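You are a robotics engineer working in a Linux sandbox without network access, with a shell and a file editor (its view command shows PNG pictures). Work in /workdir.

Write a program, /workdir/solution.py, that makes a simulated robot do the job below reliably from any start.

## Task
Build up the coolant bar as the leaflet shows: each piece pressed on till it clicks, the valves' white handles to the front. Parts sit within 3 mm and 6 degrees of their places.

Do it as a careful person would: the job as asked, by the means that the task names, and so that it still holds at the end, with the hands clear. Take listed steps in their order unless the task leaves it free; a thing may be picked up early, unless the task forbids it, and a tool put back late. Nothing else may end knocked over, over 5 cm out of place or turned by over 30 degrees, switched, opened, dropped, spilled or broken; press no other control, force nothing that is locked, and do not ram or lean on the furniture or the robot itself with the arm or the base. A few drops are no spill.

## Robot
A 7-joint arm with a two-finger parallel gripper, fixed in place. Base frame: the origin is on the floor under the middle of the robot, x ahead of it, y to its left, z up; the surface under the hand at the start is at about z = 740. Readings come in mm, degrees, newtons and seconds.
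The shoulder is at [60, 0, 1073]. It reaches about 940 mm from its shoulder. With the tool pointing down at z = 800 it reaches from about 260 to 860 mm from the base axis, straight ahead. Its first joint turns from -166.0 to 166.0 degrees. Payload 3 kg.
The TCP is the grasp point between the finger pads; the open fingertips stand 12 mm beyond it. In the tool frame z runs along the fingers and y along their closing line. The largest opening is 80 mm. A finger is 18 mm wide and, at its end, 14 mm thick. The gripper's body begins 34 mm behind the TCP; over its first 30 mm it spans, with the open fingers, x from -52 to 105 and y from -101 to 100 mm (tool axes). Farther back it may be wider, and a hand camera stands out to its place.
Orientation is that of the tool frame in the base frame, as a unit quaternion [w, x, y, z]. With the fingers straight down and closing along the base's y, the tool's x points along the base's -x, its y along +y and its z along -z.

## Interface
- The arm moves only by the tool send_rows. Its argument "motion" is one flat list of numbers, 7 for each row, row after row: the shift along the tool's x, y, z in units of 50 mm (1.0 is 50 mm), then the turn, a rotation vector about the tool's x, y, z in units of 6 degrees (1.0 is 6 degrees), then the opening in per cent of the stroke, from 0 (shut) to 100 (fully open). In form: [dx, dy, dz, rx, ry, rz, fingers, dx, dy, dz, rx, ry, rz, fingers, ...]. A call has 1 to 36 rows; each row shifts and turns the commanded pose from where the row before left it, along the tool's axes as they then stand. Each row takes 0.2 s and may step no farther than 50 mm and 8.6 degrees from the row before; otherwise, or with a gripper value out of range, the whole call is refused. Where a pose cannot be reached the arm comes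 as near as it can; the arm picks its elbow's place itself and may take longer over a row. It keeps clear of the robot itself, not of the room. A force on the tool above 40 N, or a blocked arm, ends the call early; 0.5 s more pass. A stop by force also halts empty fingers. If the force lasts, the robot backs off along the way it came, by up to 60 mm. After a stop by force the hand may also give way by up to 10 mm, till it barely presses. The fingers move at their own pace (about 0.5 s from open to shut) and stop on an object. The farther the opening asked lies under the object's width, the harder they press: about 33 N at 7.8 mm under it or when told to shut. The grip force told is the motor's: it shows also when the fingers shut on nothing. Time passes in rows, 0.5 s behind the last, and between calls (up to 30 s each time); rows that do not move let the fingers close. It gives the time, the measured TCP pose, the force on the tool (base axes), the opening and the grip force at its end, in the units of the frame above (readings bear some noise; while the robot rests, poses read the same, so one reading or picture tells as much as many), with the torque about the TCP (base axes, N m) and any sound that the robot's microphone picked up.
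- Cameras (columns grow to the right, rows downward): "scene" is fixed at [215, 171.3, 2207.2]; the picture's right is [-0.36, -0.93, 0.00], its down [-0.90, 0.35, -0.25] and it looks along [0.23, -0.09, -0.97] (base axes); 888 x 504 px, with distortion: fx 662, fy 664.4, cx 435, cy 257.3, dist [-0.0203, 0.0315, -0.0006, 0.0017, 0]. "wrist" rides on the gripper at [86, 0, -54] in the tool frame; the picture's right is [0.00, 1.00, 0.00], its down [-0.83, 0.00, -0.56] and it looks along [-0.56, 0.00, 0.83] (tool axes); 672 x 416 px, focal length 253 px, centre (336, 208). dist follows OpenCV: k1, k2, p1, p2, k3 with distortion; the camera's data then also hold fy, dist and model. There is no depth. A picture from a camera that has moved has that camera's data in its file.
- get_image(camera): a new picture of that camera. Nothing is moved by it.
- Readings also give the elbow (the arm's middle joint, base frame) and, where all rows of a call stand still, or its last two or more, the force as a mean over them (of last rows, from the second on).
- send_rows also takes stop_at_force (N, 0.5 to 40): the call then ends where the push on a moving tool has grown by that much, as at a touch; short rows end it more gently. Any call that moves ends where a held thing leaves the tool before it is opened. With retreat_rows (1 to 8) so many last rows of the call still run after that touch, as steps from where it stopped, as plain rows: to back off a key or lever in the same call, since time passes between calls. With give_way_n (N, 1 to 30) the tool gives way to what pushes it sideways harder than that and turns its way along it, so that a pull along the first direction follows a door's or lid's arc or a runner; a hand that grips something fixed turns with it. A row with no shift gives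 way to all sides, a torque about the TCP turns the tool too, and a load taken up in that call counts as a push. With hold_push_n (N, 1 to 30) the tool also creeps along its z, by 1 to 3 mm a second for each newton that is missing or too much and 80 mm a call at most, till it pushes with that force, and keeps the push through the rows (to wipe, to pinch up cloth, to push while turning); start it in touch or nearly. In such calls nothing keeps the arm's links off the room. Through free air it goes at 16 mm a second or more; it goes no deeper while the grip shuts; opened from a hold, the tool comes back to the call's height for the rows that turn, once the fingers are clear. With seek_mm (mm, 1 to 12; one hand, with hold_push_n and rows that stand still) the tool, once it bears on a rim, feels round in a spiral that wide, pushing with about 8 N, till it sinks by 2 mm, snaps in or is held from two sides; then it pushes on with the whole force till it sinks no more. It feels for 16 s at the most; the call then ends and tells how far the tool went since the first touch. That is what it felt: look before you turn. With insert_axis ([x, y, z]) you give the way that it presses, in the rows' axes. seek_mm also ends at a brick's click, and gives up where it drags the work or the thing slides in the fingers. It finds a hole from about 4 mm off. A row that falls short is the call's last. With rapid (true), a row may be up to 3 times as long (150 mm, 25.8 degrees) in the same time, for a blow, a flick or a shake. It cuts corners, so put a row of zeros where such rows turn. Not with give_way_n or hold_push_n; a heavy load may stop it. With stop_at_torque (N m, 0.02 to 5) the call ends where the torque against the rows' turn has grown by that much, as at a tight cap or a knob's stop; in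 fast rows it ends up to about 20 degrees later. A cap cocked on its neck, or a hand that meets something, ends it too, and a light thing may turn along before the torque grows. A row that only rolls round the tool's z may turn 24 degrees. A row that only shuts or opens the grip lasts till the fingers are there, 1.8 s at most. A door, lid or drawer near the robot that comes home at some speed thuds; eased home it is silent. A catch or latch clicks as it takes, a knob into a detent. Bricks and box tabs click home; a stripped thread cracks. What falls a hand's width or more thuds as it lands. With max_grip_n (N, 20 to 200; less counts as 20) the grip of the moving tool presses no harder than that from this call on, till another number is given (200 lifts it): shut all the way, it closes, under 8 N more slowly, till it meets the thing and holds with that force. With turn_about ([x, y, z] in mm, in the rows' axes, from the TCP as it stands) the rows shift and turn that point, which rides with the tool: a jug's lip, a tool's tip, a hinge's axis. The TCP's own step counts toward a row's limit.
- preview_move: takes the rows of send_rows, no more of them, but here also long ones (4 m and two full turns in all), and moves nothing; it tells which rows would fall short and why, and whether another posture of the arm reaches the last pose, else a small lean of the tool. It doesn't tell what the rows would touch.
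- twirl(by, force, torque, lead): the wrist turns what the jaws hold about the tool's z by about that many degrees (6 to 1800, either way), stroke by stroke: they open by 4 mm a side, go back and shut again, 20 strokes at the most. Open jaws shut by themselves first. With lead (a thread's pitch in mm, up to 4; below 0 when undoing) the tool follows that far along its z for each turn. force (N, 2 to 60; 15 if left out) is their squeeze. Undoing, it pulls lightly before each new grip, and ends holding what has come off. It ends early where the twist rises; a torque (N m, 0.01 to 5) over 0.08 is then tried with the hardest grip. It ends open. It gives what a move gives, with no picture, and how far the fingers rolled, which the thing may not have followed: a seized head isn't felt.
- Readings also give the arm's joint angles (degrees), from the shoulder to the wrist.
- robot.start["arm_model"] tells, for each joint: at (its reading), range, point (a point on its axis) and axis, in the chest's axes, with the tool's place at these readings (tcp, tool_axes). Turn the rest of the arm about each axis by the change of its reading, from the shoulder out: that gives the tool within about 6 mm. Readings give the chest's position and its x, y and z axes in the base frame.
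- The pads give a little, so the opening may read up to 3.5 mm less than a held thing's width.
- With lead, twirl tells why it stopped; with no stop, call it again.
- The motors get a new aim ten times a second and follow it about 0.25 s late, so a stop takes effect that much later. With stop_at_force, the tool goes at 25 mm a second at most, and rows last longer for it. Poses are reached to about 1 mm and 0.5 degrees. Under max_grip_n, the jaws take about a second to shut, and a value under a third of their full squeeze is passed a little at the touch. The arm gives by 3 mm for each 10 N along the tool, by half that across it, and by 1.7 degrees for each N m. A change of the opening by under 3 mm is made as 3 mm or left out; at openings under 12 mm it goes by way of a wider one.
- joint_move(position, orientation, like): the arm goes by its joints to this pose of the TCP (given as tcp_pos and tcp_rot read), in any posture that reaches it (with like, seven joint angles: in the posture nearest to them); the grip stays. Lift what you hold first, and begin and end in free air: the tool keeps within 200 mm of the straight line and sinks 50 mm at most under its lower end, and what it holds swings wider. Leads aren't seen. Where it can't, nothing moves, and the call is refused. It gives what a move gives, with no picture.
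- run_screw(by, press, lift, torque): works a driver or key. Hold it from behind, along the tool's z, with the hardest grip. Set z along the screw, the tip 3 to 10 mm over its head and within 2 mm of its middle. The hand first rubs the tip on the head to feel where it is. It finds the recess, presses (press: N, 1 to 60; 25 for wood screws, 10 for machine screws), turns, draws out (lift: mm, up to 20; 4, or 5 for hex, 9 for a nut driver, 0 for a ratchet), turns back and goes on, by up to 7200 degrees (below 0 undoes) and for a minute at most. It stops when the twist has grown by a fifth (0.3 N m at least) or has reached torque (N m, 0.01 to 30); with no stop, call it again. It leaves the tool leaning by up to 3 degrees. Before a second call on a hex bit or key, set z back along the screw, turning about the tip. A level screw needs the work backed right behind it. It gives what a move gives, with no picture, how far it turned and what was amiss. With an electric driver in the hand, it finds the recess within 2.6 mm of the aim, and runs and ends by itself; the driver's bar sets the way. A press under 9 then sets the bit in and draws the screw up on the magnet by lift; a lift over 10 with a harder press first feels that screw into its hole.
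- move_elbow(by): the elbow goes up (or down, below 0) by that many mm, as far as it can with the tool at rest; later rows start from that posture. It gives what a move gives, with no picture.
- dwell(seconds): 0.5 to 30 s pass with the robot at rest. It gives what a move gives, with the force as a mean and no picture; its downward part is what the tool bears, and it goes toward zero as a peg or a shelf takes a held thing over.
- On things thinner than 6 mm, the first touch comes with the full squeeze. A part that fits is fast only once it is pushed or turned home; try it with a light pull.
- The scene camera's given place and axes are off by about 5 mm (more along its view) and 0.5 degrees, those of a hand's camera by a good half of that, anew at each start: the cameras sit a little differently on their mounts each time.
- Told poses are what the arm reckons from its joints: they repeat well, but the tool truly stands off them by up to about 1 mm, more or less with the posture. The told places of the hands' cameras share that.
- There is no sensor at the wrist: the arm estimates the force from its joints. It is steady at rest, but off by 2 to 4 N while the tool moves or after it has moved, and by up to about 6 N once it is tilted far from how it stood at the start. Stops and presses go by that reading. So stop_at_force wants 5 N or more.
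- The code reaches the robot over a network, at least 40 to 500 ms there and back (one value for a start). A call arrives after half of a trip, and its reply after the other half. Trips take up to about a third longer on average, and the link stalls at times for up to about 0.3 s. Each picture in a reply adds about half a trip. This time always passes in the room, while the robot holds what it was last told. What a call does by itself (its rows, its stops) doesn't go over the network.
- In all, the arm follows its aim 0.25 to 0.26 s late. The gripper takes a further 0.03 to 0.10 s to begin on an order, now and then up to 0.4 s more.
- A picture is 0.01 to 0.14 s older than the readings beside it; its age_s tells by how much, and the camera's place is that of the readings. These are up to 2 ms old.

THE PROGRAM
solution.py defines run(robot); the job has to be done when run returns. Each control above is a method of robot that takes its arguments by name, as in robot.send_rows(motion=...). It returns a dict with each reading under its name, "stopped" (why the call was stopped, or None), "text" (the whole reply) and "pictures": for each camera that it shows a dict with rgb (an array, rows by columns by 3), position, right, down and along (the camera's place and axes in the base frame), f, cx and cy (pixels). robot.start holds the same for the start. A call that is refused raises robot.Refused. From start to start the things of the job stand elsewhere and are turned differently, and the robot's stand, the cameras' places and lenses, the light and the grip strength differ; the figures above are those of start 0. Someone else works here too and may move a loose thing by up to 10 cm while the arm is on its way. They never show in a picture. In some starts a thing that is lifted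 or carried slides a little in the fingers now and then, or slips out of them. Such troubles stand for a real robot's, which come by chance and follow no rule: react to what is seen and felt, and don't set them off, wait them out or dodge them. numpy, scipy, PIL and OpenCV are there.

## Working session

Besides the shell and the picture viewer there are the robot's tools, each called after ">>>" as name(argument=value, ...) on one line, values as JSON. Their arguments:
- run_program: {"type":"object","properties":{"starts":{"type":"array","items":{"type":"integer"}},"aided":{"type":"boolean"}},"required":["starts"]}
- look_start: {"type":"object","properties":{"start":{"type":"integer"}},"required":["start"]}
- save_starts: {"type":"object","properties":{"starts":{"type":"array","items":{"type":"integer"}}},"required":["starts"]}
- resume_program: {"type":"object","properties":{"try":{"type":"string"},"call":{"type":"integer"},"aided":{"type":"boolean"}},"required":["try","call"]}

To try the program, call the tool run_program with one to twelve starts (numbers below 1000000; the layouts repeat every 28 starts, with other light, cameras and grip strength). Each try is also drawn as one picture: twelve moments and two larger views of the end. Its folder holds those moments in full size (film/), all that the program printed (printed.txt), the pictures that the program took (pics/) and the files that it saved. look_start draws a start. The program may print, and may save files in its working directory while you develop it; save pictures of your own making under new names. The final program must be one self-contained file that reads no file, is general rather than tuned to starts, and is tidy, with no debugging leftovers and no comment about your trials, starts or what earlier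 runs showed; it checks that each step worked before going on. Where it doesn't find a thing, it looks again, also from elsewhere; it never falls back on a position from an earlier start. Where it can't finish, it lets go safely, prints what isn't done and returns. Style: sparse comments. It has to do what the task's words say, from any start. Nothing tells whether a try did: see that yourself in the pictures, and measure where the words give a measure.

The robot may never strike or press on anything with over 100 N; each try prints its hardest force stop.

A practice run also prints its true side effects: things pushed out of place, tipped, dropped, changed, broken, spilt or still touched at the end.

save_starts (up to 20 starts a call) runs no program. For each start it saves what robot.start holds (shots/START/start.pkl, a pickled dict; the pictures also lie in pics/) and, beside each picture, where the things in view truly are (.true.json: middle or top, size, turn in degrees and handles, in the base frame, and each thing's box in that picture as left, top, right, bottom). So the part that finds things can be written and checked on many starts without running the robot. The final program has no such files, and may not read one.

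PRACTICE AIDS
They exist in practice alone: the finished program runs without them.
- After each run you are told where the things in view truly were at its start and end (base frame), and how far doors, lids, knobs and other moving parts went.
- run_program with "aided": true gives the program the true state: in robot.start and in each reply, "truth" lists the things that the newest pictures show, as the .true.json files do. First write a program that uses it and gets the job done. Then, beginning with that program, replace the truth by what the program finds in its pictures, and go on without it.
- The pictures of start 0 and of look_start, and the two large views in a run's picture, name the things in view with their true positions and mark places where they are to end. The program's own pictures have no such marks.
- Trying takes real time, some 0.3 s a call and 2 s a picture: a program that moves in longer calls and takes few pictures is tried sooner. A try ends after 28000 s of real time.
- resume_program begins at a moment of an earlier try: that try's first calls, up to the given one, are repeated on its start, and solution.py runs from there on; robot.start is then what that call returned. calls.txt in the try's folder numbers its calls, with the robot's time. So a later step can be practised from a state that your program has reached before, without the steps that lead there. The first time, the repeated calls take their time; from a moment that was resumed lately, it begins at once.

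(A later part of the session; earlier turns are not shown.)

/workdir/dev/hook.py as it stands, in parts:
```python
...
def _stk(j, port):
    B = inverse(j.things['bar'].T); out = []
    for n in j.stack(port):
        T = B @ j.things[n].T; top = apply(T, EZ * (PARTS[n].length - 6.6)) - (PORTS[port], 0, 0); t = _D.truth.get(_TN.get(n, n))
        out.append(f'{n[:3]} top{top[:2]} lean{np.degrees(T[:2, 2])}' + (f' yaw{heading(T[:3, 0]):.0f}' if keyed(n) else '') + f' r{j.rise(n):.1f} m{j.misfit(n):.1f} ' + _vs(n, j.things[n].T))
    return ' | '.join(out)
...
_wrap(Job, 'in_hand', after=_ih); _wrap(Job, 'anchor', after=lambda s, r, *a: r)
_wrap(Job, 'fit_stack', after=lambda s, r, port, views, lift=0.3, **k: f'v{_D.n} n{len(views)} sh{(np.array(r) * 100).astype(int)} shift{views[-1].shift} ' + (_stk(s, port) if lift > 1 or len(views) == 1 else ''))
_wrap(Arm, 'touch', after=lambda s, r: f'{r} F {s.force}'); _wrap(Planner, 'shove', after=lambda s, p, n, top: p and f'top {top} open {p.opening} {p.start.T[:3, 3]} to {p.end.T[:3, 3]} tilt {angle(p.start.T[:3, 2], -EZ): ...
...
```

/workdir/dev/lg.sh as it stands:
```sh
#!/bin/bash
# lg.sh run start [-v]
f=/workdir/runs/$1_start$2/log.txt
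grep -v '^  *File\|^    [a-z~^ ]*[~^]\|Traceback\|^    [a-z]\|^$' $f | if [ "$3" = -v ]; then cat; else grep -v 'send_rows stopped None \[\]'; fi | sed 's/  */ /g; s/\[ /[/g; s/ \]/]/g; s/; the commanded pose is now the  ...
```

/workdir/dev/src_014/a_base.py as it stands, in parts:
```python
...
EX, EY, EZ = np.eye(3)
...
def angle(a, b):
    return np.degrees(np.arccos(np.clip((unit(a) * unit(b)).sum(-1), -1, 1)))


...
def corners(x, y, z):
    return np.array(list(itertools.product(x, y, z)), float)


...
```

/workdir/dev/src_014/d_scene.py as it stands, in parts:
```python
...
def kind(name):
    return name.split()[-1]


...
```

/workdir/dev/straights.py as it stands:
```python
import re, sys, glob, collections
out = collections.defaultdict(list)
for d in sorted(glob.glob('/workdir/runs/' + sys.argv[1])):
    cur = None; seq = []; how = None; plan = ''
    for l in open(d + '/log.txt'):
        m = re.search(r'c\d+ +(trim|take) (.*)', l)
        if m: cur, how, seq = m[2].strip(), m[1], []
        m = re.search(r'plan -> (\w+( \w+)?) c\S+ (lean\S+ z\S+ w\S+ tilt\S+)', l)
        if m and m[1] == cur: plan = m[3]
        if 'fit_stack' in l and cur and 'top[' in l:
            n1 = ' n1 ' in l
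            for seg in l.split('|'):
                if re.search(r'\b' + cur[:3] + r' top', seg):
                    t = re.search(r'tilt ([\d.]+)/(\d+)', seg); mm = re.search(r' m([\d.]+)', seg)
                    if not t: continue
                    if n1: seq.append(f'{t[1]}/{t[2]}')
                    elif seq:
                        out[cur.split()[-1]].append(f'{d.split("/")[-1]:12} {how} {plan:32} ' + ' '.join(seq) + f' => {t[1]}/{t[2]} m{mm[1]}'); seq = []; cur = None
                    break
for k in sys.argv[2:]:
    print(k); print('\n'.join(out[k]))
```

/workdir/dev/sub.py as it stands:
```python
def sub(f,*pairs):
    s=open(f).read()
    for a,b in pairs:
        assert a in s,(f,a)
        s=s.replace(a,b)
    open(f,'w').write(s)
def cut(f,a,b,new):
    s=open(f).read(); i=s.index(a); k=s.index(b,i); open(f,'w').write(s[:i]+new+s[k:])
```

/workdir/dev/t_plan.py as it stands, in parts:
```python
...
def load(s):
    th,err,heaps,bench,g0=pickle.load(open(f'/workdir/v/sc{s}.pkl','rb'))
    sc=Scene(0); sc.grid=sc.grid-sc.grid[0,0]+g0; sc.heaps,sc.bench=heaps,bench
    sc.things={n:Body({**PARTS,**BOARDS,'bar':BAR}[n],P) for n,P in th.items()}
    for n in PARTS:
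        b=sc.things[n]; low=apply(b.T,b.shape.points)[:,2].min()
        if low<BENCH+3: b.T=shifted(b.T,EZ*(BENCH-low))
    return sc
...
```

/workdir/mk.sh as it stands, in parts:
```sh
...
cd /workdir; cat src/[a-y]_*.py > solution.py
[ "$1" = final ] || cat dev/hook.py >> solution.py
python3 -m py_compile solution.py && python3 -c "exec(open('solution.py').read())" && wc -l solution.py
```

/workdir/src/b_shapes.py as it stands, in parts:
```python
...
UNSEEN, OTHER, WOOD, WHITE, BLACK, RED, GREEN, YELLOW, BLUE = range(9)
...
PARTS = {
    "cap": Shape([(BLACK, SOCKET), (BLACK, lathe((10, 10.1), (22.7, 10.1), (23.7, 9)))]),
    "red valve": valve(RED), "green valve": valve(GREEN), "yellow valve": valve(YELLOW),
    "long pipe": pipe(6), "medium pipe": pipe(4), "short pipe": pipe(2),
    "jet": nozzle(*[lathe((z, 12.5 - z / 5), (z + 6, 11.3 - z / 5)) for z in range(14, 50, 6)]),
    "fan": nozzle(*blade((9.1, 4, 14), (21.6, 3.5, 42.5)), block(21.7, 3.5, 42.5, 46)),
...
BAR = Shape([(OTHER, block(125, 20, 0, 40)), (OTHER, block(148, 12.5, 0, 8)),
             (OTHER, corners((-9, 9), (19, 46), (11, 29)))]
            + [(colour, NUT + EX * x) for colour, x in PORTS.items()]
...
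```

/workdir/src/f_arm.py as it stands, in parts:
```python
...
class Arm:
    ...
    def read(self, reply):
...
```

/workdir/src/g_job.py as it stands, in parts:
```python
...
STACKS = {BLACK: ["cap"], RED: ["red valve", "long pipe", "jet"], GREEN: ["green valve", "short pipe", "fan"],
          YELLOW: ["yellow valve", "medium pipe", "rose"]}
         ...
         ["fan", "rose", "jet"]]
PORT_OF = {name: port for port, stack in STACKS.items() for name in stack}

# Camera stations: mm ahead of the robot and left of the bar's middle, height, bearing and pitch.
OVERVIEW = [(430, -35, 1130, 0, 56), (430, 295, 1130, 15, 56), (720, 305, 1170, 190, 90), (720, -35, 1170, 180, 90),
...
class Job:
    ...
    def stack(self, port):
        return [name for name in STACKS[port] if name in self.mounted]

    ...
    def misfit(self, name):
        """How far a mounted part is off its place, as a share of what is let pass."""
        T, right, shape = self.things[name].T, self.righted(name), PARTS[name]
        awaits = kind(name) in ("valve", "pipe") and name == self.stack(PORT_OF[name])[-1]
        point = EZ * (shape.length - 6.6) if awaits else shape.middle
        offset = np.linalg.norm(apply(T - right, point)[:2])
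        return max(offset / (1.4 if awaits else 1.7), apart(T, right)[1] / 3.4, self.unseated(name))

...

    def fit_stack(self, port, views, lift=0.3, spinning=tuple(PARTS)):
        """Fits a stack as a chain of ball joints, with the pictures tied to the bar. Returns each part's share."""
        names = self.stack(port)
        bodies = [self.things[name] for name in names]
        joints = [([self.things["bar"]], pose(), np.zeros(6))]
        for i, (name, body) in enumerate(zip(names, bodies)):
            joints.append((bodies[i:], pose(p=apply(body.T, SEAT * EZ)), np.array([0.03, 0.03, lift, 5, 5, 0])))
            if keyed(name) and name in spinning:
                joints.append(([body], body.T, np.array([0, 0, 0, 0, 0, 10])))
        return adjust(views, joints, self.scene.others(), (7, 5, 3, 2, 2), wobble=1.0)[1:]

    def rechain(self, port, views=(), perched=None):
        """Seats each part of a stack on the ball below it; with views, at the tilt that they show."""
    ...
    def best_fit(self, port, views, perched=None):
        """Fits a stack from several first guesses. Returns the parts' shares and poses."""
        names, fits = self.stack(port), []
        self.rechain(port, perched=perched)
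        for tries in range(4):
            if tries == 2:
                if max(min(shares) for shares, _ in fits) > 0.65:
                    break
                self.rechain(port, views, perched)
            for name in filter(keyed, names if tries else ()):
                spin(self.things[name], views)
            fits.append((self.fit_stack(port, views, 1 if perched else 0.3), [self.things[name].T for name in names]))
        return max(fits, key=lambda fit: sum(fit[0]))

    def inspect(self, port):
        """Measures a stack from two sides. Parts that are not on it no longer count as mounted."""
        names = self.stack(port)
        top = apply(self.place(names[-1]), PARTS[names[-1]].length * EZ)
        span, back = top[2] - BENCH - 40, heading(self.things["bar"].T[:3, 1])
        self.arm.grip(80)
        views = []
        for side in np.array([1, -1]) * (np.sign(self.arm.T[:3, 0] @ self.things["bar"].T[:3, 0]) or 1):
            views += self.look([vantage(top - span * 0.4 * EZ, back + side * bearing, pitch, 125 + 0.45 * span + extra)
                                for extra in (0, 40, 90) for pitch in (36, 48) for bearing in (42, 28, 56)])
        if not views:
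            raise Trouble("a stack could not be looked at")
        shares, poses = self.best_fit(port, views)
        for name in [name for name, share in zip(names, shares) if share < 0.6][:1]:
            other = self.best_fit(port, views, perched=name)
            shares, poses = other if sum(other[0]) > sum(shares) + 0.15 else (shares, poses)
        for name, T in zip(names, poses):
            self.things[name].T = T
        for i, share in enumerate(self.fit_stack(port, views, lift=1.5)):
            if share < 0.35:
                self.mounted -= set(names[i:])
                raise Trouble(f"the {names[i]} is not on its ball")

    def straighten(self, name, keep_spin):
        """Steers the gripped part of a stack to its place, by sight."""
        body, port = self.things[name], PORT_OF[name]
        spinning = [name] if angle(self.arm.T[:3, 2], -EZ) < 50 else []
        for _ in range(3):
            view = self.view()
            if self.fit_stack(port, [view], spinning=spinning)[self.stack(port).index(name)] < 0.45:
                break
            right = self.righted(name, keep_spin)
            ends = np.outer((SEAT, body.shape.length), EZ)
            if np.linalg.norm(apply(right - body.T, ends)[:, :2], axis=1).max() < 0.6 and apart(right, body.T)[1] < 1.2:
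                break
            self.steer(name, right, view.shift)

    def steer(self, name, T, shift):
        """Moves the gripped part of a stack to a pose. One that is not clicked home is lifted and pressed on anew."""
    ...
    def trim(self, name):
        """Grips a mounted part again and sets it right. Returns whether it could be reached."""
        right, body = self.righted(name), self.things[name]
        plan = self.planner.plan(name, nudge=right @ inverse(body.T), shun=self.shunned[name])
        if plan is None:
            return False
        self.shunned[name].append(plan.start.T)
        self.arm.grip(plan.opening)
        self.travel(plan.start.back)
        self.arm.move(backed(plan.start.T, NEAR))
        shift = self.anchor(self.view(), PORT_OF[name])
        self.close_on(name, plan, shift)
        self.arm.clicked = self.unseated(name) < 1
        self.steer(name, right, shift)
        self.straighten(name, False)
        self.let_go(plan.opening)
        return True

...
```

View /workdir/v/m.png

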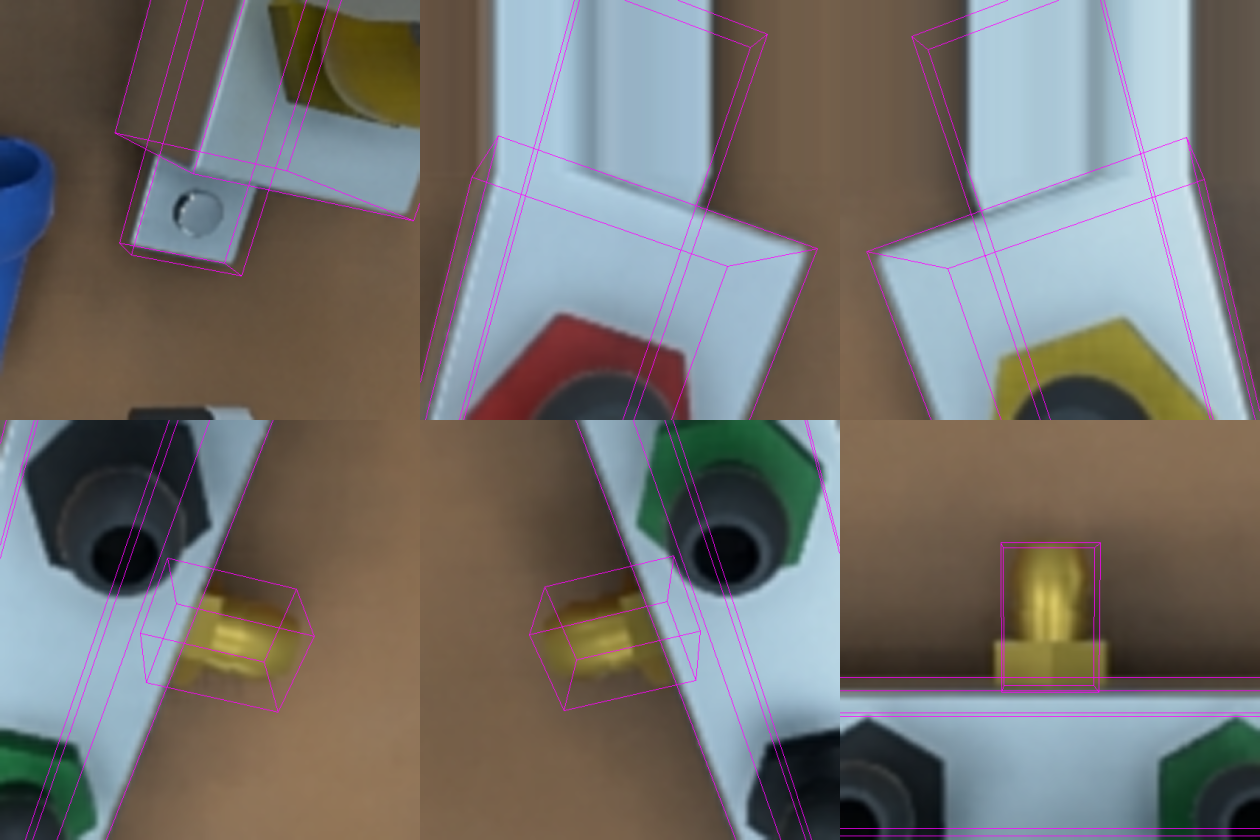

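```bash
cd /workdir && python3 - <<'EOF'
import sys; sys.path.insert(0,'dev')
from sub import sub, cut
sub('src/b_shapes.py',("(OTHER, corners((-9, 9), (19, 46), (11, 29)))]","(OTHER, corners((-11, 11), (20, 46), (9, 31)))]"))
sub('src/g_job.py',
('''    def fit_stack(self, port, views, lift=0.3, spinning=tuple(PARTS)):
        """Fits a stack as a chain of ball joints, with the pictures tied to the bar. Returns each part's share."""
        names = self.stack(port)
''','''    def fit_stack(self, names, views, lift=0.3, spinning=tuple(PARTS)):
        """Fits a stack as a chain of ball joints, with the pictures tied to the bar. Returns each part's share."""
'''),
("fits.append((self.fit_stack(port, views, 1 if perched else 0.3), [","fits.append((self.fit_stack(names, views, 1 if perched else 0.3), ["),
("enumerate(self.fit_stack(port, views, lift=1.5))","enumerate(self.fit_stack(names, views, lift=1.5))"),
('''        """Steers the gripped part of a stack to its place, by sight."""
        body, port = self.things[name], PORT_OF[name]
        spinning = [name] if angle(self.arm.T[:3, 2], -EZ) < 50 else []
        for _ in range(3):
            view = self.view()
            if self.fit_stack(port, [view], spinning=spinning)[self.stack(port).index(name)] < 0.45:
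                break
''','''        """Steers a part just pressed on to its place, by sight. The fingers hide a nozzle, so its pipe is watched."""
        body, port = self.things[name], PORT_OF[name]
        names = [other for other in self.stack(port) if other not in ENDS]
        spinning = [name] if angle(self.arm.T[:3, 2], -EZ) < 50 else []
        for _ in range(3 * bool(names)):
            view = self.view()
            if self.fit_stack(names, [view], spinning=spinning)[-1] < 0.45:
                break
            self.rechain(port)
'''),
('''        self.steer(name, right, shift)
        self.straighten(name, False)
''','''        self.steer(name, right, shift)
'''),
('''        awaits = kind(name) in ("valve", "pipe") and name == self.stack(PORT_OF[name])[-1]
''','''        awaits = name not in ENDS and name == self.stack(PORT_OF[name])[-1]
'''),
('''PORT_OF = {name: port for port, stack in STACKS.items() for name in stack}
''','''PORT_OF = {name: port for port, stack in STACKS.items() for name in stack}
ENDS = [stack[-1] for stack in STACKS.values()]
'''))
sub('dev/hook.py',("lambda s, r, port, views, lift=0.3, **k:","lambda s, r, names, views, lift=0.3, **k:"),("(_stk(s, port) if lift","(_stk(s, PORT_OF[names[0]]) if lift"))
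EOF
sed -n '/def straighten/,/def trim/p' src/g_job.py; ./mk.sh
```

```text
    def straighten(self, name, keep_spin):
        """Steers a part just pressed on to its place, by sight. The fingers hide a nozzle, so its pipe is watched."""
        body, port = self.things[name], PORT_OF[name]
        names = [other for other in self.stack(port) if other not in ENDS]
        spinning = [name] if angle(self.arm.T[:3, 2], -EZ) < 50 else []
        for _ in range(3 * bool(names)):
            view = self.view()
            if self.fit_stack(names, [view], spinning=spinning)[-1] < 0.45:
                break
            self.rechain(port)
            right = self.righted(name, keep_spin)
            ends = np.outer((SEAT, body.shape.length), EZ)
            if np.linalg.norm(apply(right - body.T, ends)[:, :2], axis=1).max() < 0.6 and apart(right, body.T)[1] < 1.2:
                break
            self.steer(name, right, view.shift)

    def steer(self, name, T, shift):
        """Moves the gripped part of a stack to a pose. One that is not clicked home is lifted and pressed on anew."""
        arm, body, names = self.arm, self.things[name], self.stack(PORT_OF[name])
        goal = shifted(T @ inverse(body.T) @ shifted(arm.T, shift), -shift)
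        arm.move(shifted(goal, self.rise(name) * EZ), 3)
        if not arm.clicked:
            arm.move(shifted(goal, (PERCH + 1) * EZ), 3)
            arm.press(goal)
        body.T = T
        for below in (self.things[other] for other in names[:names.index(name)][-1:]):
            foot = apply(below.T, SEAT * EZ)
            below.T = turned(below.T, swing(below.T[:3, 2], apply(T, SEAT * EZ) - foot), foot)
        self.rechain(PORT_OF[name])

    def trim(self, name):
2148 solution.py
```

>>> run_program(starts=[40,31,29,33,41,43,44,28], aided=true)

```text
start 40: the program ran to its end; ended at 1119 s after 691 calls; force stops 0; side effects: none; picture: runs/020_start40/film.png
truly, at the start (base frame, mm): blanking cap middle [441.0, 540.0, 752.0], turned 63.0 degrees; red valve middle [307.0, 671.0, 761.0], turned 151.0 degrees; green valve middle [202.0, 574.0, 750.0], turned 163.0 degrees; yellow valve middle [347.0, 581.0, 781.0], turned -65.0 degrees; long jointed pipe middle [871.0, 252.0, 823.0], turned -42.0 degrees; short jointed pipe middle [630.0, 185.0, 753.0], turned -164.0 degrees; medium jointed pipe middle [803.0, 256.0, 765.0], turned 90.0 degrees; jet nozzle middle [553.0, 494.0, 749.0], turned 91.0 degrees; fan nozzle middle [436.0, 395.0, 750.0], turned 130.0 degrees; rose nozzle middle [607.0, 232.0, 759.0], turned 155.0 degrees
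truly, at the end (base frame, mm): blanking cap middle [539.0, 444.0, 803.0], turned -18.0 degrees; red valve middle [488.0, 484.0, 819.0], turned -46.0 degrees; green valve middle [579.0, 392.0, 819.0], turned -45.0 degrees; yellow valve middle [625.0, 346.0, 819.0], turned -47.0 degrees; long jointed pipe middle [493.0, 489.0, 906.0], turned -59.0 degrees; short jointed pipe middle [585.0, 397.0, 863.0], turned 165.0 degrees; medium jointed pipe middle [632.0, 351.0, 885.0], turned -34.0 degrees; jet nozzle middle [494.0, 489.0, 989.0], turned -60.0 degrees; fan nozzle middle [584.0, 397.0, 901.0], turned 134.0 degrees; rose nozzle middle [632.0, 351.0, 940.0], turned 43.0 degrees
The coolant bar is built.
t 1118.3 mounted 10

start 31: the program ran to its end; ended at 1225 s after 810 calls; force stops 0; side effects: none; picture: runs/020_start31/film.png
truly, at the start (base frame, mm): blanking cap middle [487.0, 610.0, 752.0], turned 151.0 degrees; red valve middle [318.0, 747.0, 781.0], turned -50.0 degrees; green valve middle [224.0, 623.0, 750.0], turned 61.0 degrees; yellow valve middle [444.0, 632.0, 750.0], turned 156.0 degrees; long jointed pipe middle [740.0, 343.0, 823.0], turned -47.0 degrees; short jointed pipe middle [832.0, 385.0, 753.0], turned 105.0 degrees; medium jointed pipe middle [580.0, 529.0, 753.0], turned 90.0 degrees; jet nozzle middle [798.0, 418.0, 749.0], turned 124.0 degrees; fan nozzle middle [673.0, 157.0, 750.0], turned -58.0 degrees; rose nozzle middle [533.0, 297.0, 759.0], turned -2.0 degrees
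truly, at the end (base frame, mm): blanking cap middle [433.0, 550.0, 803.0], turned 147.0 degrees; red valve middle [381.0, 590.0, 819.0], turned -45.0 degrees; green valve middle [473.0, 498.0, 819.0], turned -44.0 degrees; yellow valve middle [519.0, 452.0, 819.0], turned -45.0 degrees; long jointed pipe middle [386.0, 596.0, 906.0], turned 166.0 degrees; short jointed pipe middle [478.0, 503.0, 864.0], turned -147.0 degrees; medium jointed pipe middle [525.0, 458.0, 885.0], turned -50.0 degrees; jet nozzle middle [386.0, 596.0, 990.0], turned -73.0 degrees; fan nozzle middle [478.0, 503.0, 902.0], turned 135.0 degrees; rose nozzle middle [525.0, 458.0, 940.0], turned 48.0 degrees
Trying again: a move was stopped: the held thing left the tool; the commanded pose is now the measured one.
The coolant bar is built.
t 1225.0 mounted 10

start 29: the program ran to its end; ended at 1720 s after 984 calls; force stops 0; side effects: none; picture: runs/020_start29/film.png
truly, at the start (base frame, mm): blanking cap middle [663.0, 463.0, 752.0], turned 97.0 degrees; red valve middle [663.0, 389.0, 765.0], turned 57.0 degrees; green valve middle [577.0, 288.0, 781.0], turned -93.0 degrees; yellow valve middle [656.0, 298.0, 781.0], turned -69.0 degrees; long jointed pipe middle [655.0, -260.0, 823.0], turned -90.0 degrees; short jointed pipe middle [516.0, -125.0, 753.0], turned -118.0 degrees; medium jointed pipe middle [674.0, 144.0, 753.0], turned 26.0 degrees; jet nozzle middle [552.0, -396.0, 749.0], turned -50.0 degrees; fan nozzle middle [539.0, 109.0, 750.0], turned 79.0 degrees; rose nozzle middle [740.0, -273.0, 759.0], turned 144.0 degrees; pipe board middle [615.0, -260.0, 751.0], turned -90.0 degrees
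truly, at the end (base frame, mm): blanking cap middle [595.0, 83.0, 803.0], turned 56.0 degrees; red valve middle [587.0, 148.0, 819.0], turned -90.0 degrees; green valve middle [587.0, 18.0, 819.0], turned -89.0 degrees; yellow valve middle [587.0, -47.0, 819.0], turned -88.0 degrees; long jointed pipe middle [595.0, 148.0, 906.0], turned 85.0 degrees; short jointed pipe middle [595.0, 18.0, 863.0], turned -60.0 degrees; medium jointed pipe middle [595.0, -47.0, 885.0], turned 117.0 degrees; jet nozzle middle [596.0, 148.0, 990.0], turned 2.0 degrees; fan nozzle middle [595.0, 18.0, 902.0], turned -90.0 degrees; rose nozzle middle [595.0, -47.0, 940.0], turned -36.0 degrees; pipe board middle [615.0, -260.0, 751.0], turned -90.0 degrees
Trying again: a move was stopped: the held thing left the tool; the commanded pose is now the measured one.
Trying again: the green valve did not click.
Trying again: the fingers met something on their way to the green valve.
Trying again: something has been moved.
The coolant bar is built.
t 1719.5 mounted 10

start 33: the program ran to its end; ended at 1134 s after 798 calls; force stops 0; side effects: none; picture: runs/020_start33/film.png
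truly, at the start (base frame, mm): blanking cap middle [484.0, 364.0, 752.0], turned -123.0 degrees; red valve middle [359.0, 680.0, 761.0], turned 111.0 degrees; green valve middle [285.0, 484.0, 750.0], turned -146.0 degrees; yellow valve middle [476.0, 590.0, 750.0], turned 159.0 degrees; long jointed pipe middle [789.0, 179.0, 823.0], turned -56.0 degrees; short jointed pipe middle [698.0, 310.0, 753.0], turned -175.0 degrees; medium jointed pipe middle [770.0, 9.0, 753.0], turned 179.0 degrees; jet nozzle middle [858.0, 272.0, 749.0], turned 38.0 degrees; fan nozzle middle [787.0, 305.0, 750.0], turned -52.0 degrees; rose nozzle middle [520.0, 227.0, 759.0], turned -151.0 degrees
truly, at the end (base frame, mm): blanking cap middle [504.0, 408.0, 803.0], turned 60.0 degrees; red valve middle [452.0, 449.0, 819.0], turned -46.0 degrees; green valve middle [544.0, 357.0, 819.0], turned -43.0 degrees; yellow valve middle [590.0, 311.0, 819.0], turned -44.0 degrees; long jointed pipe middle [458.0, 455.0, 906.0], turned -31.0 degrees; short jointed pipe middle [550.0, 362.0, 863.0], turned -89.0 degrees; medium jointed pipe middle [596.0, 316.0, 885.0], turned -90.0 degrees; jet nozzle middle [458.0, 455.0, 990.0], turned -47.0 degrees; fan nozzle middle [550.0, 363.0, 902.0], turned 135.0 degrees; rose nozzle middle [596.0, 316.0, 940.0], turned -103.0 degrees
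Trying again: the arm fell short.
The coolant bar is built.
t 1134.2 mounted 10

start 41: the program ran to its end; ended at 1091 s after 815 calls; force stops 0; side effects: none; picture: runs/020_start41/film.png
truly, at the start (base frame, mm): blanking cap middle [661.0, 329.0, 752.0], turned -112.0 degrees; red valve middle [701.0, 499.0, 765.0], turned -130.0 degrees; green valve middle [483.0, 499.0, 750.0], turned 114.0 degrees; yellow valve middle [689.0, 440.0, 781.0], turned -89.0 degrees; long jointed pipe middle [739.0, -79.0, 823.0], turned -85.0 degrees; short jointed pipe middle [500.0, -55.0, 753.0], turned -99.0 degrees; medium jointed pipe middle [818.0, -169.0, 753.0], turned 36.0 degrees; jet nozzle middle [578.0, -191.0, 749.0], turned -100.0 degrees; fan nozzle middle [525.0, 228.0, 750.0], turned 97.0 degrees; rose nozzle middle [601.0, -17.0, 759.0], turned -4.0 degrees; valve board middle [665.0, 485.0, 751.0], turned -101.0 degrees
truly, at the end (base frame, mm): blanking cap middle [595.0, 283.0, 803.0], turned -159.0 degrees; red valve middle [587.0, 347.0, 819.0], turned -90.0 degrees; green valve middle [587.0, 218.0, 820.0], turned -91.0 degrees; yellow valve middle [587.0, 152.0, 819.0], turned -88.0 degrees; long jointed pipe middle [596.0, 347.0, 906.0], turned -54.0 degrees; short jointed pipe middle [596.0, 218.0, 863.0], turned -74.0 degrees; medium jointed pipe middle [595.0, 153.0, 885.0], turned -114.0 degrees; jet nozzle middle [596.0, 348.0, 989.0], turned 71.0 degrees; fan nozzle middle [596.0, 217.0, 901.0], turned 90.0 degrees; rose nozzle middle [595.0, 153.0, 941.0], turned 96.0 degrees
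Trying again: a move was stopped: the held thing left the tool; the commanded pose is now the measured one.
Trying again: a move was stopped: stopped in row 5: the held thing left the tool; the commanded pose is now the measured one.
The coolant bar is built.
t 1090.7 mounted 10

start 43: the program ran to its end; ended at 954 s after 718 calls; force stops 0; side effects: none; picture: runs/020_start43/film.png
truly, at the start (base frame, mm): blanking cap middle [642.0, 29.0, 752.0], turned 71.0 degrees; red valve middle [681.0, 226.0, 781.0], turned -65.0 degrees; green valve middle [462.0, 116.0, 750.0], turned -179.0 degrees; yellow valve middle [701.0, 162.0, 765.0], turned -170.0 degrees; long jointed pipe middle [653.0, -426.0, 823.0], turned -91.0 degrees; short jointed pipe middle [566.0, -328.0, 765.0], turned -138.0 degrees; medium jointed pipe middle [652.0, -261.0, 753.0], turned 136.0 degrees; jet nozzle middle [534.0, -268.0, 749.0], turned 11.0 degrees; fan nozzle middle [493.0, -467.0, 750.0], turned -9.0 degrees; rose nozzle middle [730.0, -495.0, 759.0], turned 144.0 degrees; pipe board middle [613.0, -426.0, 751.0], turned -91.0 degrees
truly, at the end (base frame, mm): blanking cap middle [595.0, -118.0, 803.0], turned -39.0 degrees; red valve middle [587.0, -52.0, 819.0], turned -91.0 degrees; green valve middle [587.0, -183.0, 819.0], turned -91.0 degrees; yellow valve middle [587.0, -248.0, 819.0], turned -88.0 degrees; long jointed pipe middle [595.0, -53.0, 906.0], turned 83.0 degrees; short jointed pipe middle [595.0, -183.0, 863.0], turned -143.0 degrees; medium jointed pipe middle [595.0, -247.0, 885.0], turned 95.0 degrees; jet nozzle middle [595.0, -53.0, 990.0], turned -49.0 degrees; fan nozzle middle [595.0, -184.0, 901.0], turned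 90.0 degrees; rose nozzle middle [595.0, -248.0, 941.0], turned -74.0 degrees; pipe board middle [613.0, -426.0, 751.0], turned -91.0 degrees; leaflet middle [872.0, -234.0, 873.0], turned -95.0 degrees
The coolant bar is built.
t 953.9 mounted 10

start 44: the program ran to its end; ended at 1202 s after 697 calls; force stops 0; side effects: none; picture: runs/020_start44/film.png
truly, at the start (base frame, mm): blanking cap middle [228.0, 530.0, 752.0], turned 104.0 degrees; red valve middle [242.0, 721.0, 781.0], turned -11.0 degrees; green valve middle [301.0, 628.0, 781.0], turned -23.0 degrees; yellow valve middle [319.0, 706.0, 781.0], turned 1.0 degrees; long jointed pipe middle [731.0, 190.0, 823.0], turned -45.0 degrees; short jointed pipe middle [698.0, 107.0, 765.0], turned -155.0 degrees; medium jointed pipe middle [491.0, 357.0, 753.0], turned 119.0 degrees; jet nozzle middle [574.0, 280.0, 749.0], turned -96.0 degrees; fan nozzle middle [596.0, 502.0, 750.0], turned -143.0 degrees; rose nozzle middle [639.0, 314.0, 759.0], turned -89.0 degrees
truly, at the end (base frame, mm): blanking cap middle [468.0, 444.0, 803.0], turned -14.0 degrees; red valve middle [417.0, 484.0, 819.0], turned -46.0 degrees; green valve middle [509.0, 392.0, 820.0], turned -44.0 degrees; yellow valve middle [555.0, 346.0, 819.0], turned -48.0 degrees; long jointed pipe middle [423.0, 490.0, 906.0], turned 118.0 degrees; short jointed pipe middle [515.0, 398.0, 864.0], turned -49.0 degrees; medium jointed pipe middle [561.0, 352.0, 885.0], turned -28.0 degrees; jet nozzle middle [422.0, 490.0, 989.0], turned 5.0 degrees; fan nozzle middle [515.0, 398.0, 902.0], turned 136.0 degrees; rose nozzle middle [561.0, 352.0, 940.0], turned -58.0 degrees
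The coolant bar is built.
t 1201.0 mounted 10

start 28: the program ran to its end; ended at 1357 s after 891 calls; force stops 0; side effects: none; picture: runs/020_start28/film.png
truly, at the start (base frame, mm): blanking cap middle [696.0, 179.0, 752.0], turned -41.0 degrees; red valve middle [637.0, 367.0, 781.0], turned -77.0 degrees; green valve middle [480.0, 258.0, 750.0], turned 73.0 degrees; yellow valve middle [655.0, 292.0, 781.0], turned -65.0 degrees; long jointed pipe middle [705.0, -329.0, 823.0], turned -82.0 degrees; short jointed pipe middle [797.0, -378.0, 753.0], turned -61.0 degrees; medium jointed pipe middle [632.0, 31.0, 789.0], turned 129.0 degrees; jet nozzle middle [730.0, 2.0, 749.0], turned 16.0 degrees; fan nozzle middle [562.0, -345.0, 750.0], turned 105.0 degrees; rose nozzle middle [690.0, -174.0, 759.0], turned 39.0 degrees
truly, at the end (base frame, mm): blanking cap middle [595.0, 33.0, 803.0], turned 167.0 degrees; red valve middle [587.0, 98.0, 819.0], turned -91.0 degrees; green valve middle [587.0, -32.0, 820.0], turned -91.0 degrees; yellow valve middle [587.0, -98.0, 819.0], turned -88.0 degrees; long jointed pipe middle [595.0, 97.0, 906.0], turned 82.0 degrees; short jointed pipe middle [596.0, -32.0, 864.0], turned 130.0 degrees; medium jointed pipe middle [595.0, -97.0, 885.0], turned 70.0 degrees; jet nozzle middle [595.0, 97.0, 989.0], turned -106.0 degrees; fan nozzle middle [596.0, -31.0, 902.0], turned 90.0 degrees; rose nozzle middle [596.0, -97.0, 940.0], turned 64.0 degrees
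Trying again: something has been moved.
The coolant bar is built.
t 1356.5 mounted 10
```

```bash
cd /workdir && python3 dev/straights.py '020*' fan jet | cut -c10-; for s in 40 31 29 33 41 43 44 28; do echo "== $s trims: $(dev/lg.sh 020 $s | grep -E ' trim [a-z]' | awk '{print $4}' | tr '\n' ' ')"; dev/lg.sh 020 $s | grep -E 'fit_stack.*top' | tail -4 | grep -oE '(cap|red|gre|yel|lon|sho|med|jet|fan|ros) top|tilt [0-9.]+/[0-9]+|m[0-9.]+' | sed 's/ top//; s/tilt //' | tr '\n' ' '; echo; done; dev/lg.sh 020 29 | grep -B22 -A6 'did not click' | cut -c1-220; dev/lg.sh 020 29 | grep -B6 -A1 'met something' | cut -c1-220;  dev/lg.sh 020 33 | grep -B8 -A3 'fell short' | cut -c1-220
```

```text
28  take lean-75 z8 w25/36 tilt29         0.0/0 0.0/0 0.0/0 => 0.4/0 m4.5
29  take lean-82 z7 w25/36 tilt22         0.0/0 => 0.7/0 m3.9
31  take lean-60 z11 w25/36 tilt44        0.0/0 0.0/0 => 1.1/0 m3.6
33  take lean-60 z10 w25/36 tilt41        0.0/3 => 3.5/3 m3.2
40  take lean-90 z7 w25/36 tilt16         0.0/0 => 1.0/0 m0.9
41  take lean-98 z6 w25/36 tilt10         0.0/1 => 0.9/1 m1.1
43  take lean-60 z11 w25/36 tilt44        0.0/0 0.0/1 0.0/1 => 1.7/1 m1.1
44  take lean-98 z6 w25/36 tilt6          0.0/1 => 0.6/1 m1.2

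28  take lean-68 z9 w25/36 tilt38         0.0/1 0.0/1 0.0/1 => 0.6/1 m0.3
29  take lean-68 z9 w25/36 tilt37         0.0/1 0.0/1 0.0/1 => 0.5/1 m0.3
31  take lean-60 z9 w25/36 tilt45         0.0/0 0.0/0 => 0.3/0 m0.7
33  take lean-60 z10 w25/36 tilt45        0.0/1 0.0/1 => 1.1/1 m0.5
40  take lean-75 z8 w25/36 tilt30         0.0/1 0.0/1 => 0.8/1 m0.5
41  take lean-68 z9 w25/36 tilt38         0.0/1 0.0/1 0.0/1 => 1.2/1 m0.4
43  take lean-68 z9 w25/36 tilt38         0.0/1 0.0/1 => 0.4/0 m0.2
44  take lean-60 z15 w25/31 tilt45        0.0/1 0.0/1 => 0.7/1 m0.2
== 40 trims: red green 
cap m0.1 0.1/0 red m0.4 0.2/0 lon m0.2 0.2/0 jet m0.5 0.8/1 gre m0.4 1.0/1 sho m0.7 1.2/1 fan m0.9 0.4/0 yel m0.7 0.4/1 med m0.4 0.5/1 ros m0.6 0.3/0 
== 31 trims: green yellow fan green fan 
gre m1.0 0.3/0 sho m0.3 0.9/0 fan m0.4 1.0/1 gre m0.1 0.2/0 sho m0.2 0.6/0 fan m1.4 0.9/1 gre m0.4 0.6/1 sho m0.4 0.9/1 fan m0.5 1.6/1 yel m0.1 0.3/0 med m0.4 0.6/0 ros m0.7 0.2/0 
== 29 trims: red green medium fan 
cap m0.1 0.1/0 red m0.3 0.1/0 lon m0.1 0.2/0 jet m0.3 0.5/1 gre m0.6 0.6/0 sho m0.4 0.7/0 fan m0.4 0.8/0 yel m0.8 0.4/0 med m0.3 0.2/0 ros m0.5 1.0/1 
== 33 trims: red green yellow medium fan 
cap m0.1 0.5/0 red m0.4 0.2/0 lon m0.2 0.1/0 jet m0.6 1.0/1 gre m0.7 0.2/0 sho m0.1 0.2/0 fan m0.3 0.6/0 yel m0.1 0.1/0 med m0.1 0.1/0 ros m0.2 0.7/1 
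== 41 trims: red green medium fan 
cap m0.2 0.6/0 red m0.2 0.2/0 lon m0.2 0.2/0 jet m0.4 1.2/1 gre m0.1 0.5/1 sho m0.3 0.4/1 fan m0.4 0.9/0 yel m0.5 0.0/0 med m0.0 0.1/0 ros m0.5 1.1/1 
== 43 trims: green yellow short fan 
cap m0.2 0.8/0 red m0.4 0.2/0 lon m0.1 0.1/0 jet m0.2 0.4/0 gre m0.3 0.5/1 sho m0.4 0.6/1 fan m0.8 2.5/1 yel m0.6 0.6/0 med m0.4 0.4/0 ros m0.5 0.6/1 
== 44 trims: medium green fan 
red m0.7 0.1/0 lon m0.1 0.1/0 jet m0.2 0.7/1 gre m0.6 0.7/1 sho m0.6 1.4/1 fan m1.1 2.4/2 gre m0.2 0.7/1 sho m0.4 0.5/1 fan m0.6 0.3/0 yel m0.8 0.2/0 med m0.2 0.2/0 ros m0.4 0.7/1 
== 28 trims: fan 
cap m0.1 0.5/0 red m0.6 0.3/0 lon m0.3 0.2/0 jet m0.3 0.6/1 gre m0.4 0.9/1 sho m0.6 1.1/1 fan m0.9 1.2/0 yel m0.5 0.2/0 med m0.1 0.1/0 ros m0.3 1.2/1 
 384 c198 plan -> red valve c0.7(0.5,0.5) lean0 z31 w22/33 tilt1 6s
 400 c205 anchor -> [0.2 -0.4 -0.5]
 408 c210 close_on -> w 22.0 F [0.4 -1.4 -0.2]
 428 c222 fit_stack -> v38 n2 sh[94] shift[-0.1 -0.2 -0.6] 
 428 c222 fit_stack -> v38 n2 sh[95] shift[-0.2 -0.2 -0.4] 
 428 c222 fit_stack -> v38 n2 sh[94] shift[-0.2 -0.2 -0.3] red top[0.5 0.1] lean[0.6 0.1] yaw-0 r1.2 m0.8 err [0. 0.2 -0.8] tilt 0.6/1 yaw -0
 428 c222 plan -> green valve c1.0(0.4,0.4) lean0 z31 w22/33 tilt0 3s
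 428 c222 take green valve
 440 c228 watch -> v40 err [-0.4 1.1 -0.7] tilt 0.0/0 yaw 1
 440 c228 plan -> green valve c-1.1(0.3,0.4) lean0 z31 w22/33 tilt0 3s
 450 c232 close_on -> w 22.0 F [0.4 -0.4 0.8]
 452 c233 mount 
 458 c238 in_hand -> v41 moved [3.1 0.1 9.] [0. -40.2 0.] err [-0.3 1.7 9.1] tilt 40.0/2 yaw 3
 466 c243 in_hand -> v42 moved [0.6 -0.3 0.7] [-0. 1.1 -0.1] err [4. 3.4 7.5] tilt 1.0/38
 469 c245 in_hand -> v43 moved [-0.2 0.2 -0.3] [0. 0.5 0.] err [4.2 3.1 7.9] tilt 0.8/37
 469 c245 anchor -> [0.2 0.3 -0.1]
 474 c249 press tilt 39 dir [-0.5 -0.3] q [10 38 -3 97 -12 81 -18] idle [0.3 -0.3 0.3]
 495 c264 press -> False rot [0.1 -0.3 -0.2]
 500 c268 press tilt 39 dir [-0.5 -0.3] q [10 38 -3 97 -12 81 -17] idle [1.1 -0.9 0.8]
 522 c284 press -> False rot [0.2 -0.2 -0.3]
 526 c288 press tilt 39 dir [-0.5 -0.3] q [10 38 -3 98 -13 81 -17] idle [0.6 -1.7 0.3]
 550 c305 press -> False rot [0.2 -0.2 0.]
 550 c305 mount TROUBLE the green valve did not click
 550 c305 recover 
 550 c305 withdraw 
 552 c306 park 
 558 c311 in_hand -> v44 moved [0.5 0. -0.3] [0. -7.7 0.] err [8.8 -5.3 -13.] tilt 7.8/90
 565 c315 in_hand -> v45 moved [-0. 0.1 -0.] [0. 0.3 0.] err [-4.5 8.5 -15.2] tilt 0.4/98
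 576 c320 survey 
 621 c349 plan -> green valve c6.4(1.3,2.1) lean-53 z12 w25/36 tilt41 1s
 621 c349 plan -> green valve c6.4(1.3,2.1) lean-53 z12 w25/36 tilt41 1s
 621 c349 take green valve
 652 c356 watch -> v53 err [-0.5 1. -0.5] tilt 93.0/94
 652 c356 plan -> green valve c3.8(0.8,2.2) lean-53 z12 w25/36 tilt40 0s
 660 c361 send_rows stopped stopped in row 5: the force on the tool changed by as much as was asked; the commanded pose now lies on the row's line, as far along as the tool got [] [424.9 225.8 764.] [-0.4, -3.6, 1.1] 36.
 660 c361 take TROUBLE the fingers met something on their way to the green valve
 660 c361 recover 
 73 c44 plan -> green valve c5.8(0.7,0.7) lean-53 z55 w19/30 tilt40 1s
 73 c44 plan -> yellow valve None 0s
 73 c44 relocate yellow valve
 73 c44 plan -> yellow valve c4.2(0.8,0.9) lean-90 z7 w25/36 tilt3 1s
 73 c44 take yellow valve
 112 c51 watch -> v13 err [-0.8 2.4 -0.5] tilt 93.0/93
 112 c51 plan -> yellow valve c1.9(0.3,1.1) lean-90 z7 w25/36 tilt3 1s
 120 c59 close_on -> w 24.4 F [-1.6 -4.3 19.4]
 122 c60 take TROUBLE the arm fell short
 122 c60 relocate TROUBLE the arm fell short
 122 c60 recover 
 122 c60 withdraw 
 124 c61 park 
```

```bash
cd /workdir && cat dev/show.py; cat dev/t_hand2.py; python3 dev/show.py 3 2 020.29:41:held 020.29:41:held:lab 020.29:41:held:raw 020.29:42:held 020.29:42:held:lab 020.29:44:held
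```

```text
exec(open('/workdir/dev/lib.py').read())
# usage: show.py cols zoom run:n[:lab] ...   (zoom 1 = whole picture; else crop round the tcp / a named thing)
cols,z=int(sys.argv[1]),float(sys.argv[2]); ims=[]
for a in sys.argv[3:]:
    r,n,*o=a.split(':'); r=r.replace('.','_start')
    v,d=recall(r,int(n)); bs=list(d['things'].values())+([d['held']] if d['held'] else [])
    if 'lab' in o: v.rgb=PAL[v.labels][:,:,::-1].astype(np.float32)
    if 'raw' in o: bs=[]
    c=[b.middle for k,b in d['things'].items() if k.replace(' ','') in o]
    im=overlay(v,bs) if z==1 else overlay(v,bs,z,c[0] if c else apply(v.tool,(0,0,15)),int(200/z))
    cv2.putText(im,a,(4,14),0,.5,(255,255,0),1); ims.append(im)
tile(ims,cols)
exec(open('/workdir/dev/lib.py').read())
import re
TN={'cap':'blanking cap','jet':'jet nozzle','fan':'fan nozzle','rose':'rose nozzle',**{f'{c} pipe':f'{c} jointed pipe' for c in ('long','short','medium')}}
N=0; t0=time.time()
for r in sorted(glob.glob('/workdir/runs/'+sys.argv[1])):
    run=r.split('/')[-1]
    for n in map(int,re.findall(r'in_hand -> v(\d+)',open(r+'/log.txt').read())):
        j,v,d=job_at(run,n); L=j.load; t=d['truth'].get(TN.get(L.name,L.name))
        if not t: continue
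        shares=[]; _a=adjust
        def adjust(*a,**k):
            o=_a(*a,**k); shares.append(round(o[0],2)); return o
        try: g=j.in_hand(v)
        except Trouble as e: g=None
        adjust=_a; N+=1
        P=PARTS[L.name].points
        def err(g):
            T=v.tool@inverse(g); return np.linalg.norm(apply(T,(P.min(0)+P.max(0))/2)-t['centre']),abs(angle(T[:3,2],EZ)-t['tilt'])
        e0=err(L.grip); e=err(g) if g is not None else (-1,-1)
        if e[0]>2.6 or e[1]>5 or g is None or shares[0]<0.4 or e0[1]>8: print(run[1:].replace('_start','.'),n,L.name,'before %.1f %.0f'%e0,'after %.1f %.0f'%e,shares[0],max(shares))
print(N,time.time()-t0)
```

View /workdir/v/m.png

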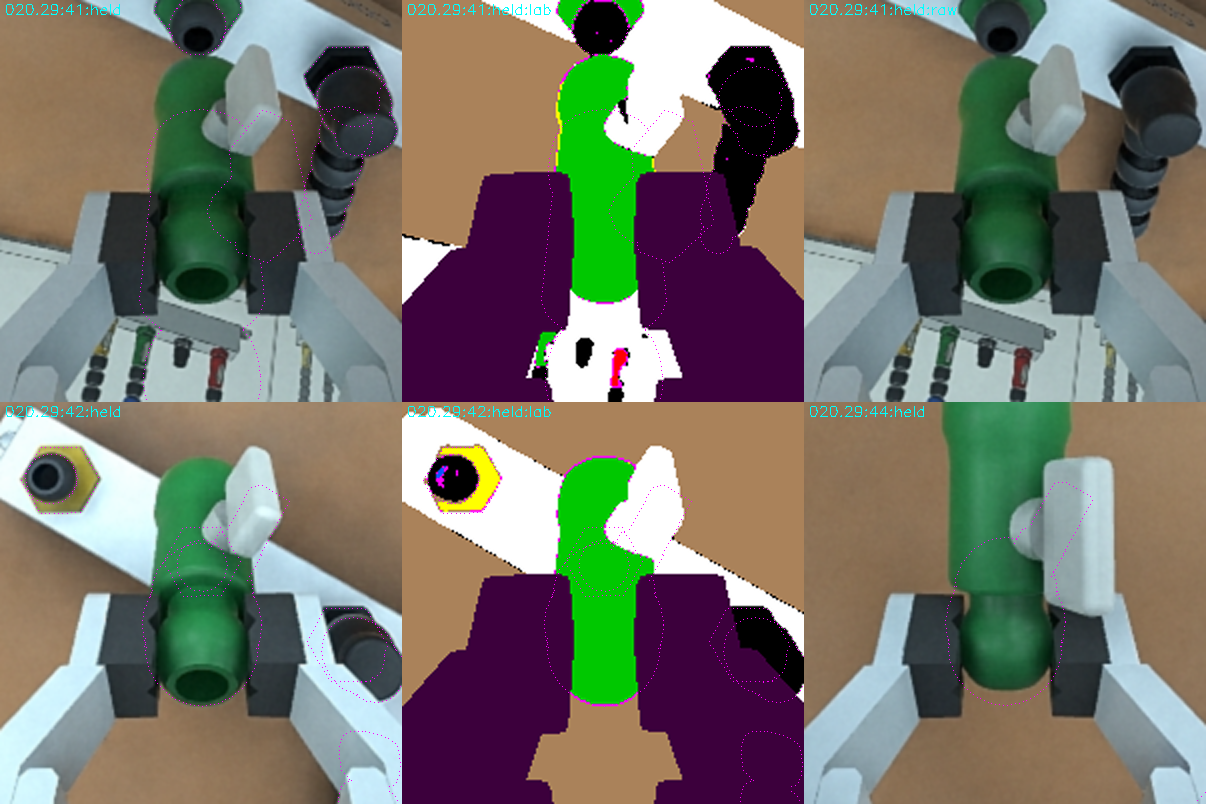

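```bash
cd /workdir && grep -h -A3 'send_rows stopped.*left the tool\|joint_move stopped.*left\|dwell stopped.*left' runs/01[49]*/log.txt runs/020*/log.txt | sed 's/  */ /g; s/; the commanded pose is now the measured one//' | grep -v 'recover\|withdraw\|TROUBLE\|^--' | cut -c1-200; grep -h 'slipped out' runs/0*/log.txt | head; cat > dev/t_w.py <<'EOF'
exec(open('/workdir/dev/lib.py').read())
import re
for r in sorted(glob.glob('/workdir/runs/01[49]*')+glob.glob('/workdir/runs/02*')):
    run=r.split('/')[-1]
    for n in map(int,re.findall(r'in_hand -> v(\d+)',open(r+'/log.txt').read())):
        d=pickle.load(open(f'{r}/v{n:03d}.pkl','rb'))
        L=d['load']
        if abs(d['width']-L['width']+0.5)>1.3: print(run,n,L['name'],L['width'],d['width'])
EOF
python3 dev/t_w.py
```

```text
 702 c523 joint_move stopped the held thing left the tool ['heard: thud'] [601.9 242.2 953.4] [-0.3, 1.2, 1.1] 0.0
 291 c140 joint_move stopped the held thing left the tool ['heard: thud'] [520.8 329.9 928.1] [-0.3, 1.6, 0.2] 0.0
 374 c187 send_rows stopped stopped in row 5: the held thing left the tool [] [380.4 384.1 779.9] [-1.9, 0.4, 2.6] 0.0
 493 c199 send_rows stopped stopped in row 6: the held thing left the tool [] [595.3 463. 814.2] [-1.3, -0.3, -2.3] 0.0
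 1472 c835 send_rows stopped stopped in row 6: the held thing left the tool [] [476.5 504.8 883.1] [0.1, -0.5, -1.4] 0.0
 132 c63 send_rows stopped stopped in row 7: the held thing left the tool [] [ 770.2 -489.5 811.3] [1.2, -0.8, -1.6] 0.0
 751 c501 send_rows stopped stopped in row 6: the held thing left the tool [] [ 653.6 -182.6 820.6] [-0.3, -1.1, -1.1] 0.0
 772 c502 send_rows stopped stopped in row 6: the held thing left the tool [] [ 494.3 -456.3 818. ] [-2.3, -0.8, 2.6] 0.0
 903 c577 send_rows stopped stopped in row 6: the held thing left the tool [] [521.5 74.3 820.4] [0.9, -1.1, 0.0] 0.0
 153 c62 joint_move stopped the held thing left the tool [] [497.6 195. 838.6] [1.8, -0.6, -1.2] 0.0
 316 c175 joint_move stopped the held thing left the tool ['heard: thud'] [322.2 588.9 894.9] [-0.2, 2.6, -0.8] 0.0
 755 c555 joint_move stopped the held thing left the tool [] [607.8 27.3 932.2] [-1.1, 2.5, 0.9] 0.0
 850 c621 send_rows stopped stopped in row 5: the held thing left the tool [] [330.2 298.4 811. ] [1.6, -1.5, -1.1] 0.0
020_start29 41 green valve 22.4 17.1
020_start29 42 green valve 22.4 17.1
020_start29 43 green valve 22.4 17.1
020_start29 44 green valve 22.4 17.5
020_start29 45 green valve 22.4 17.1
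```

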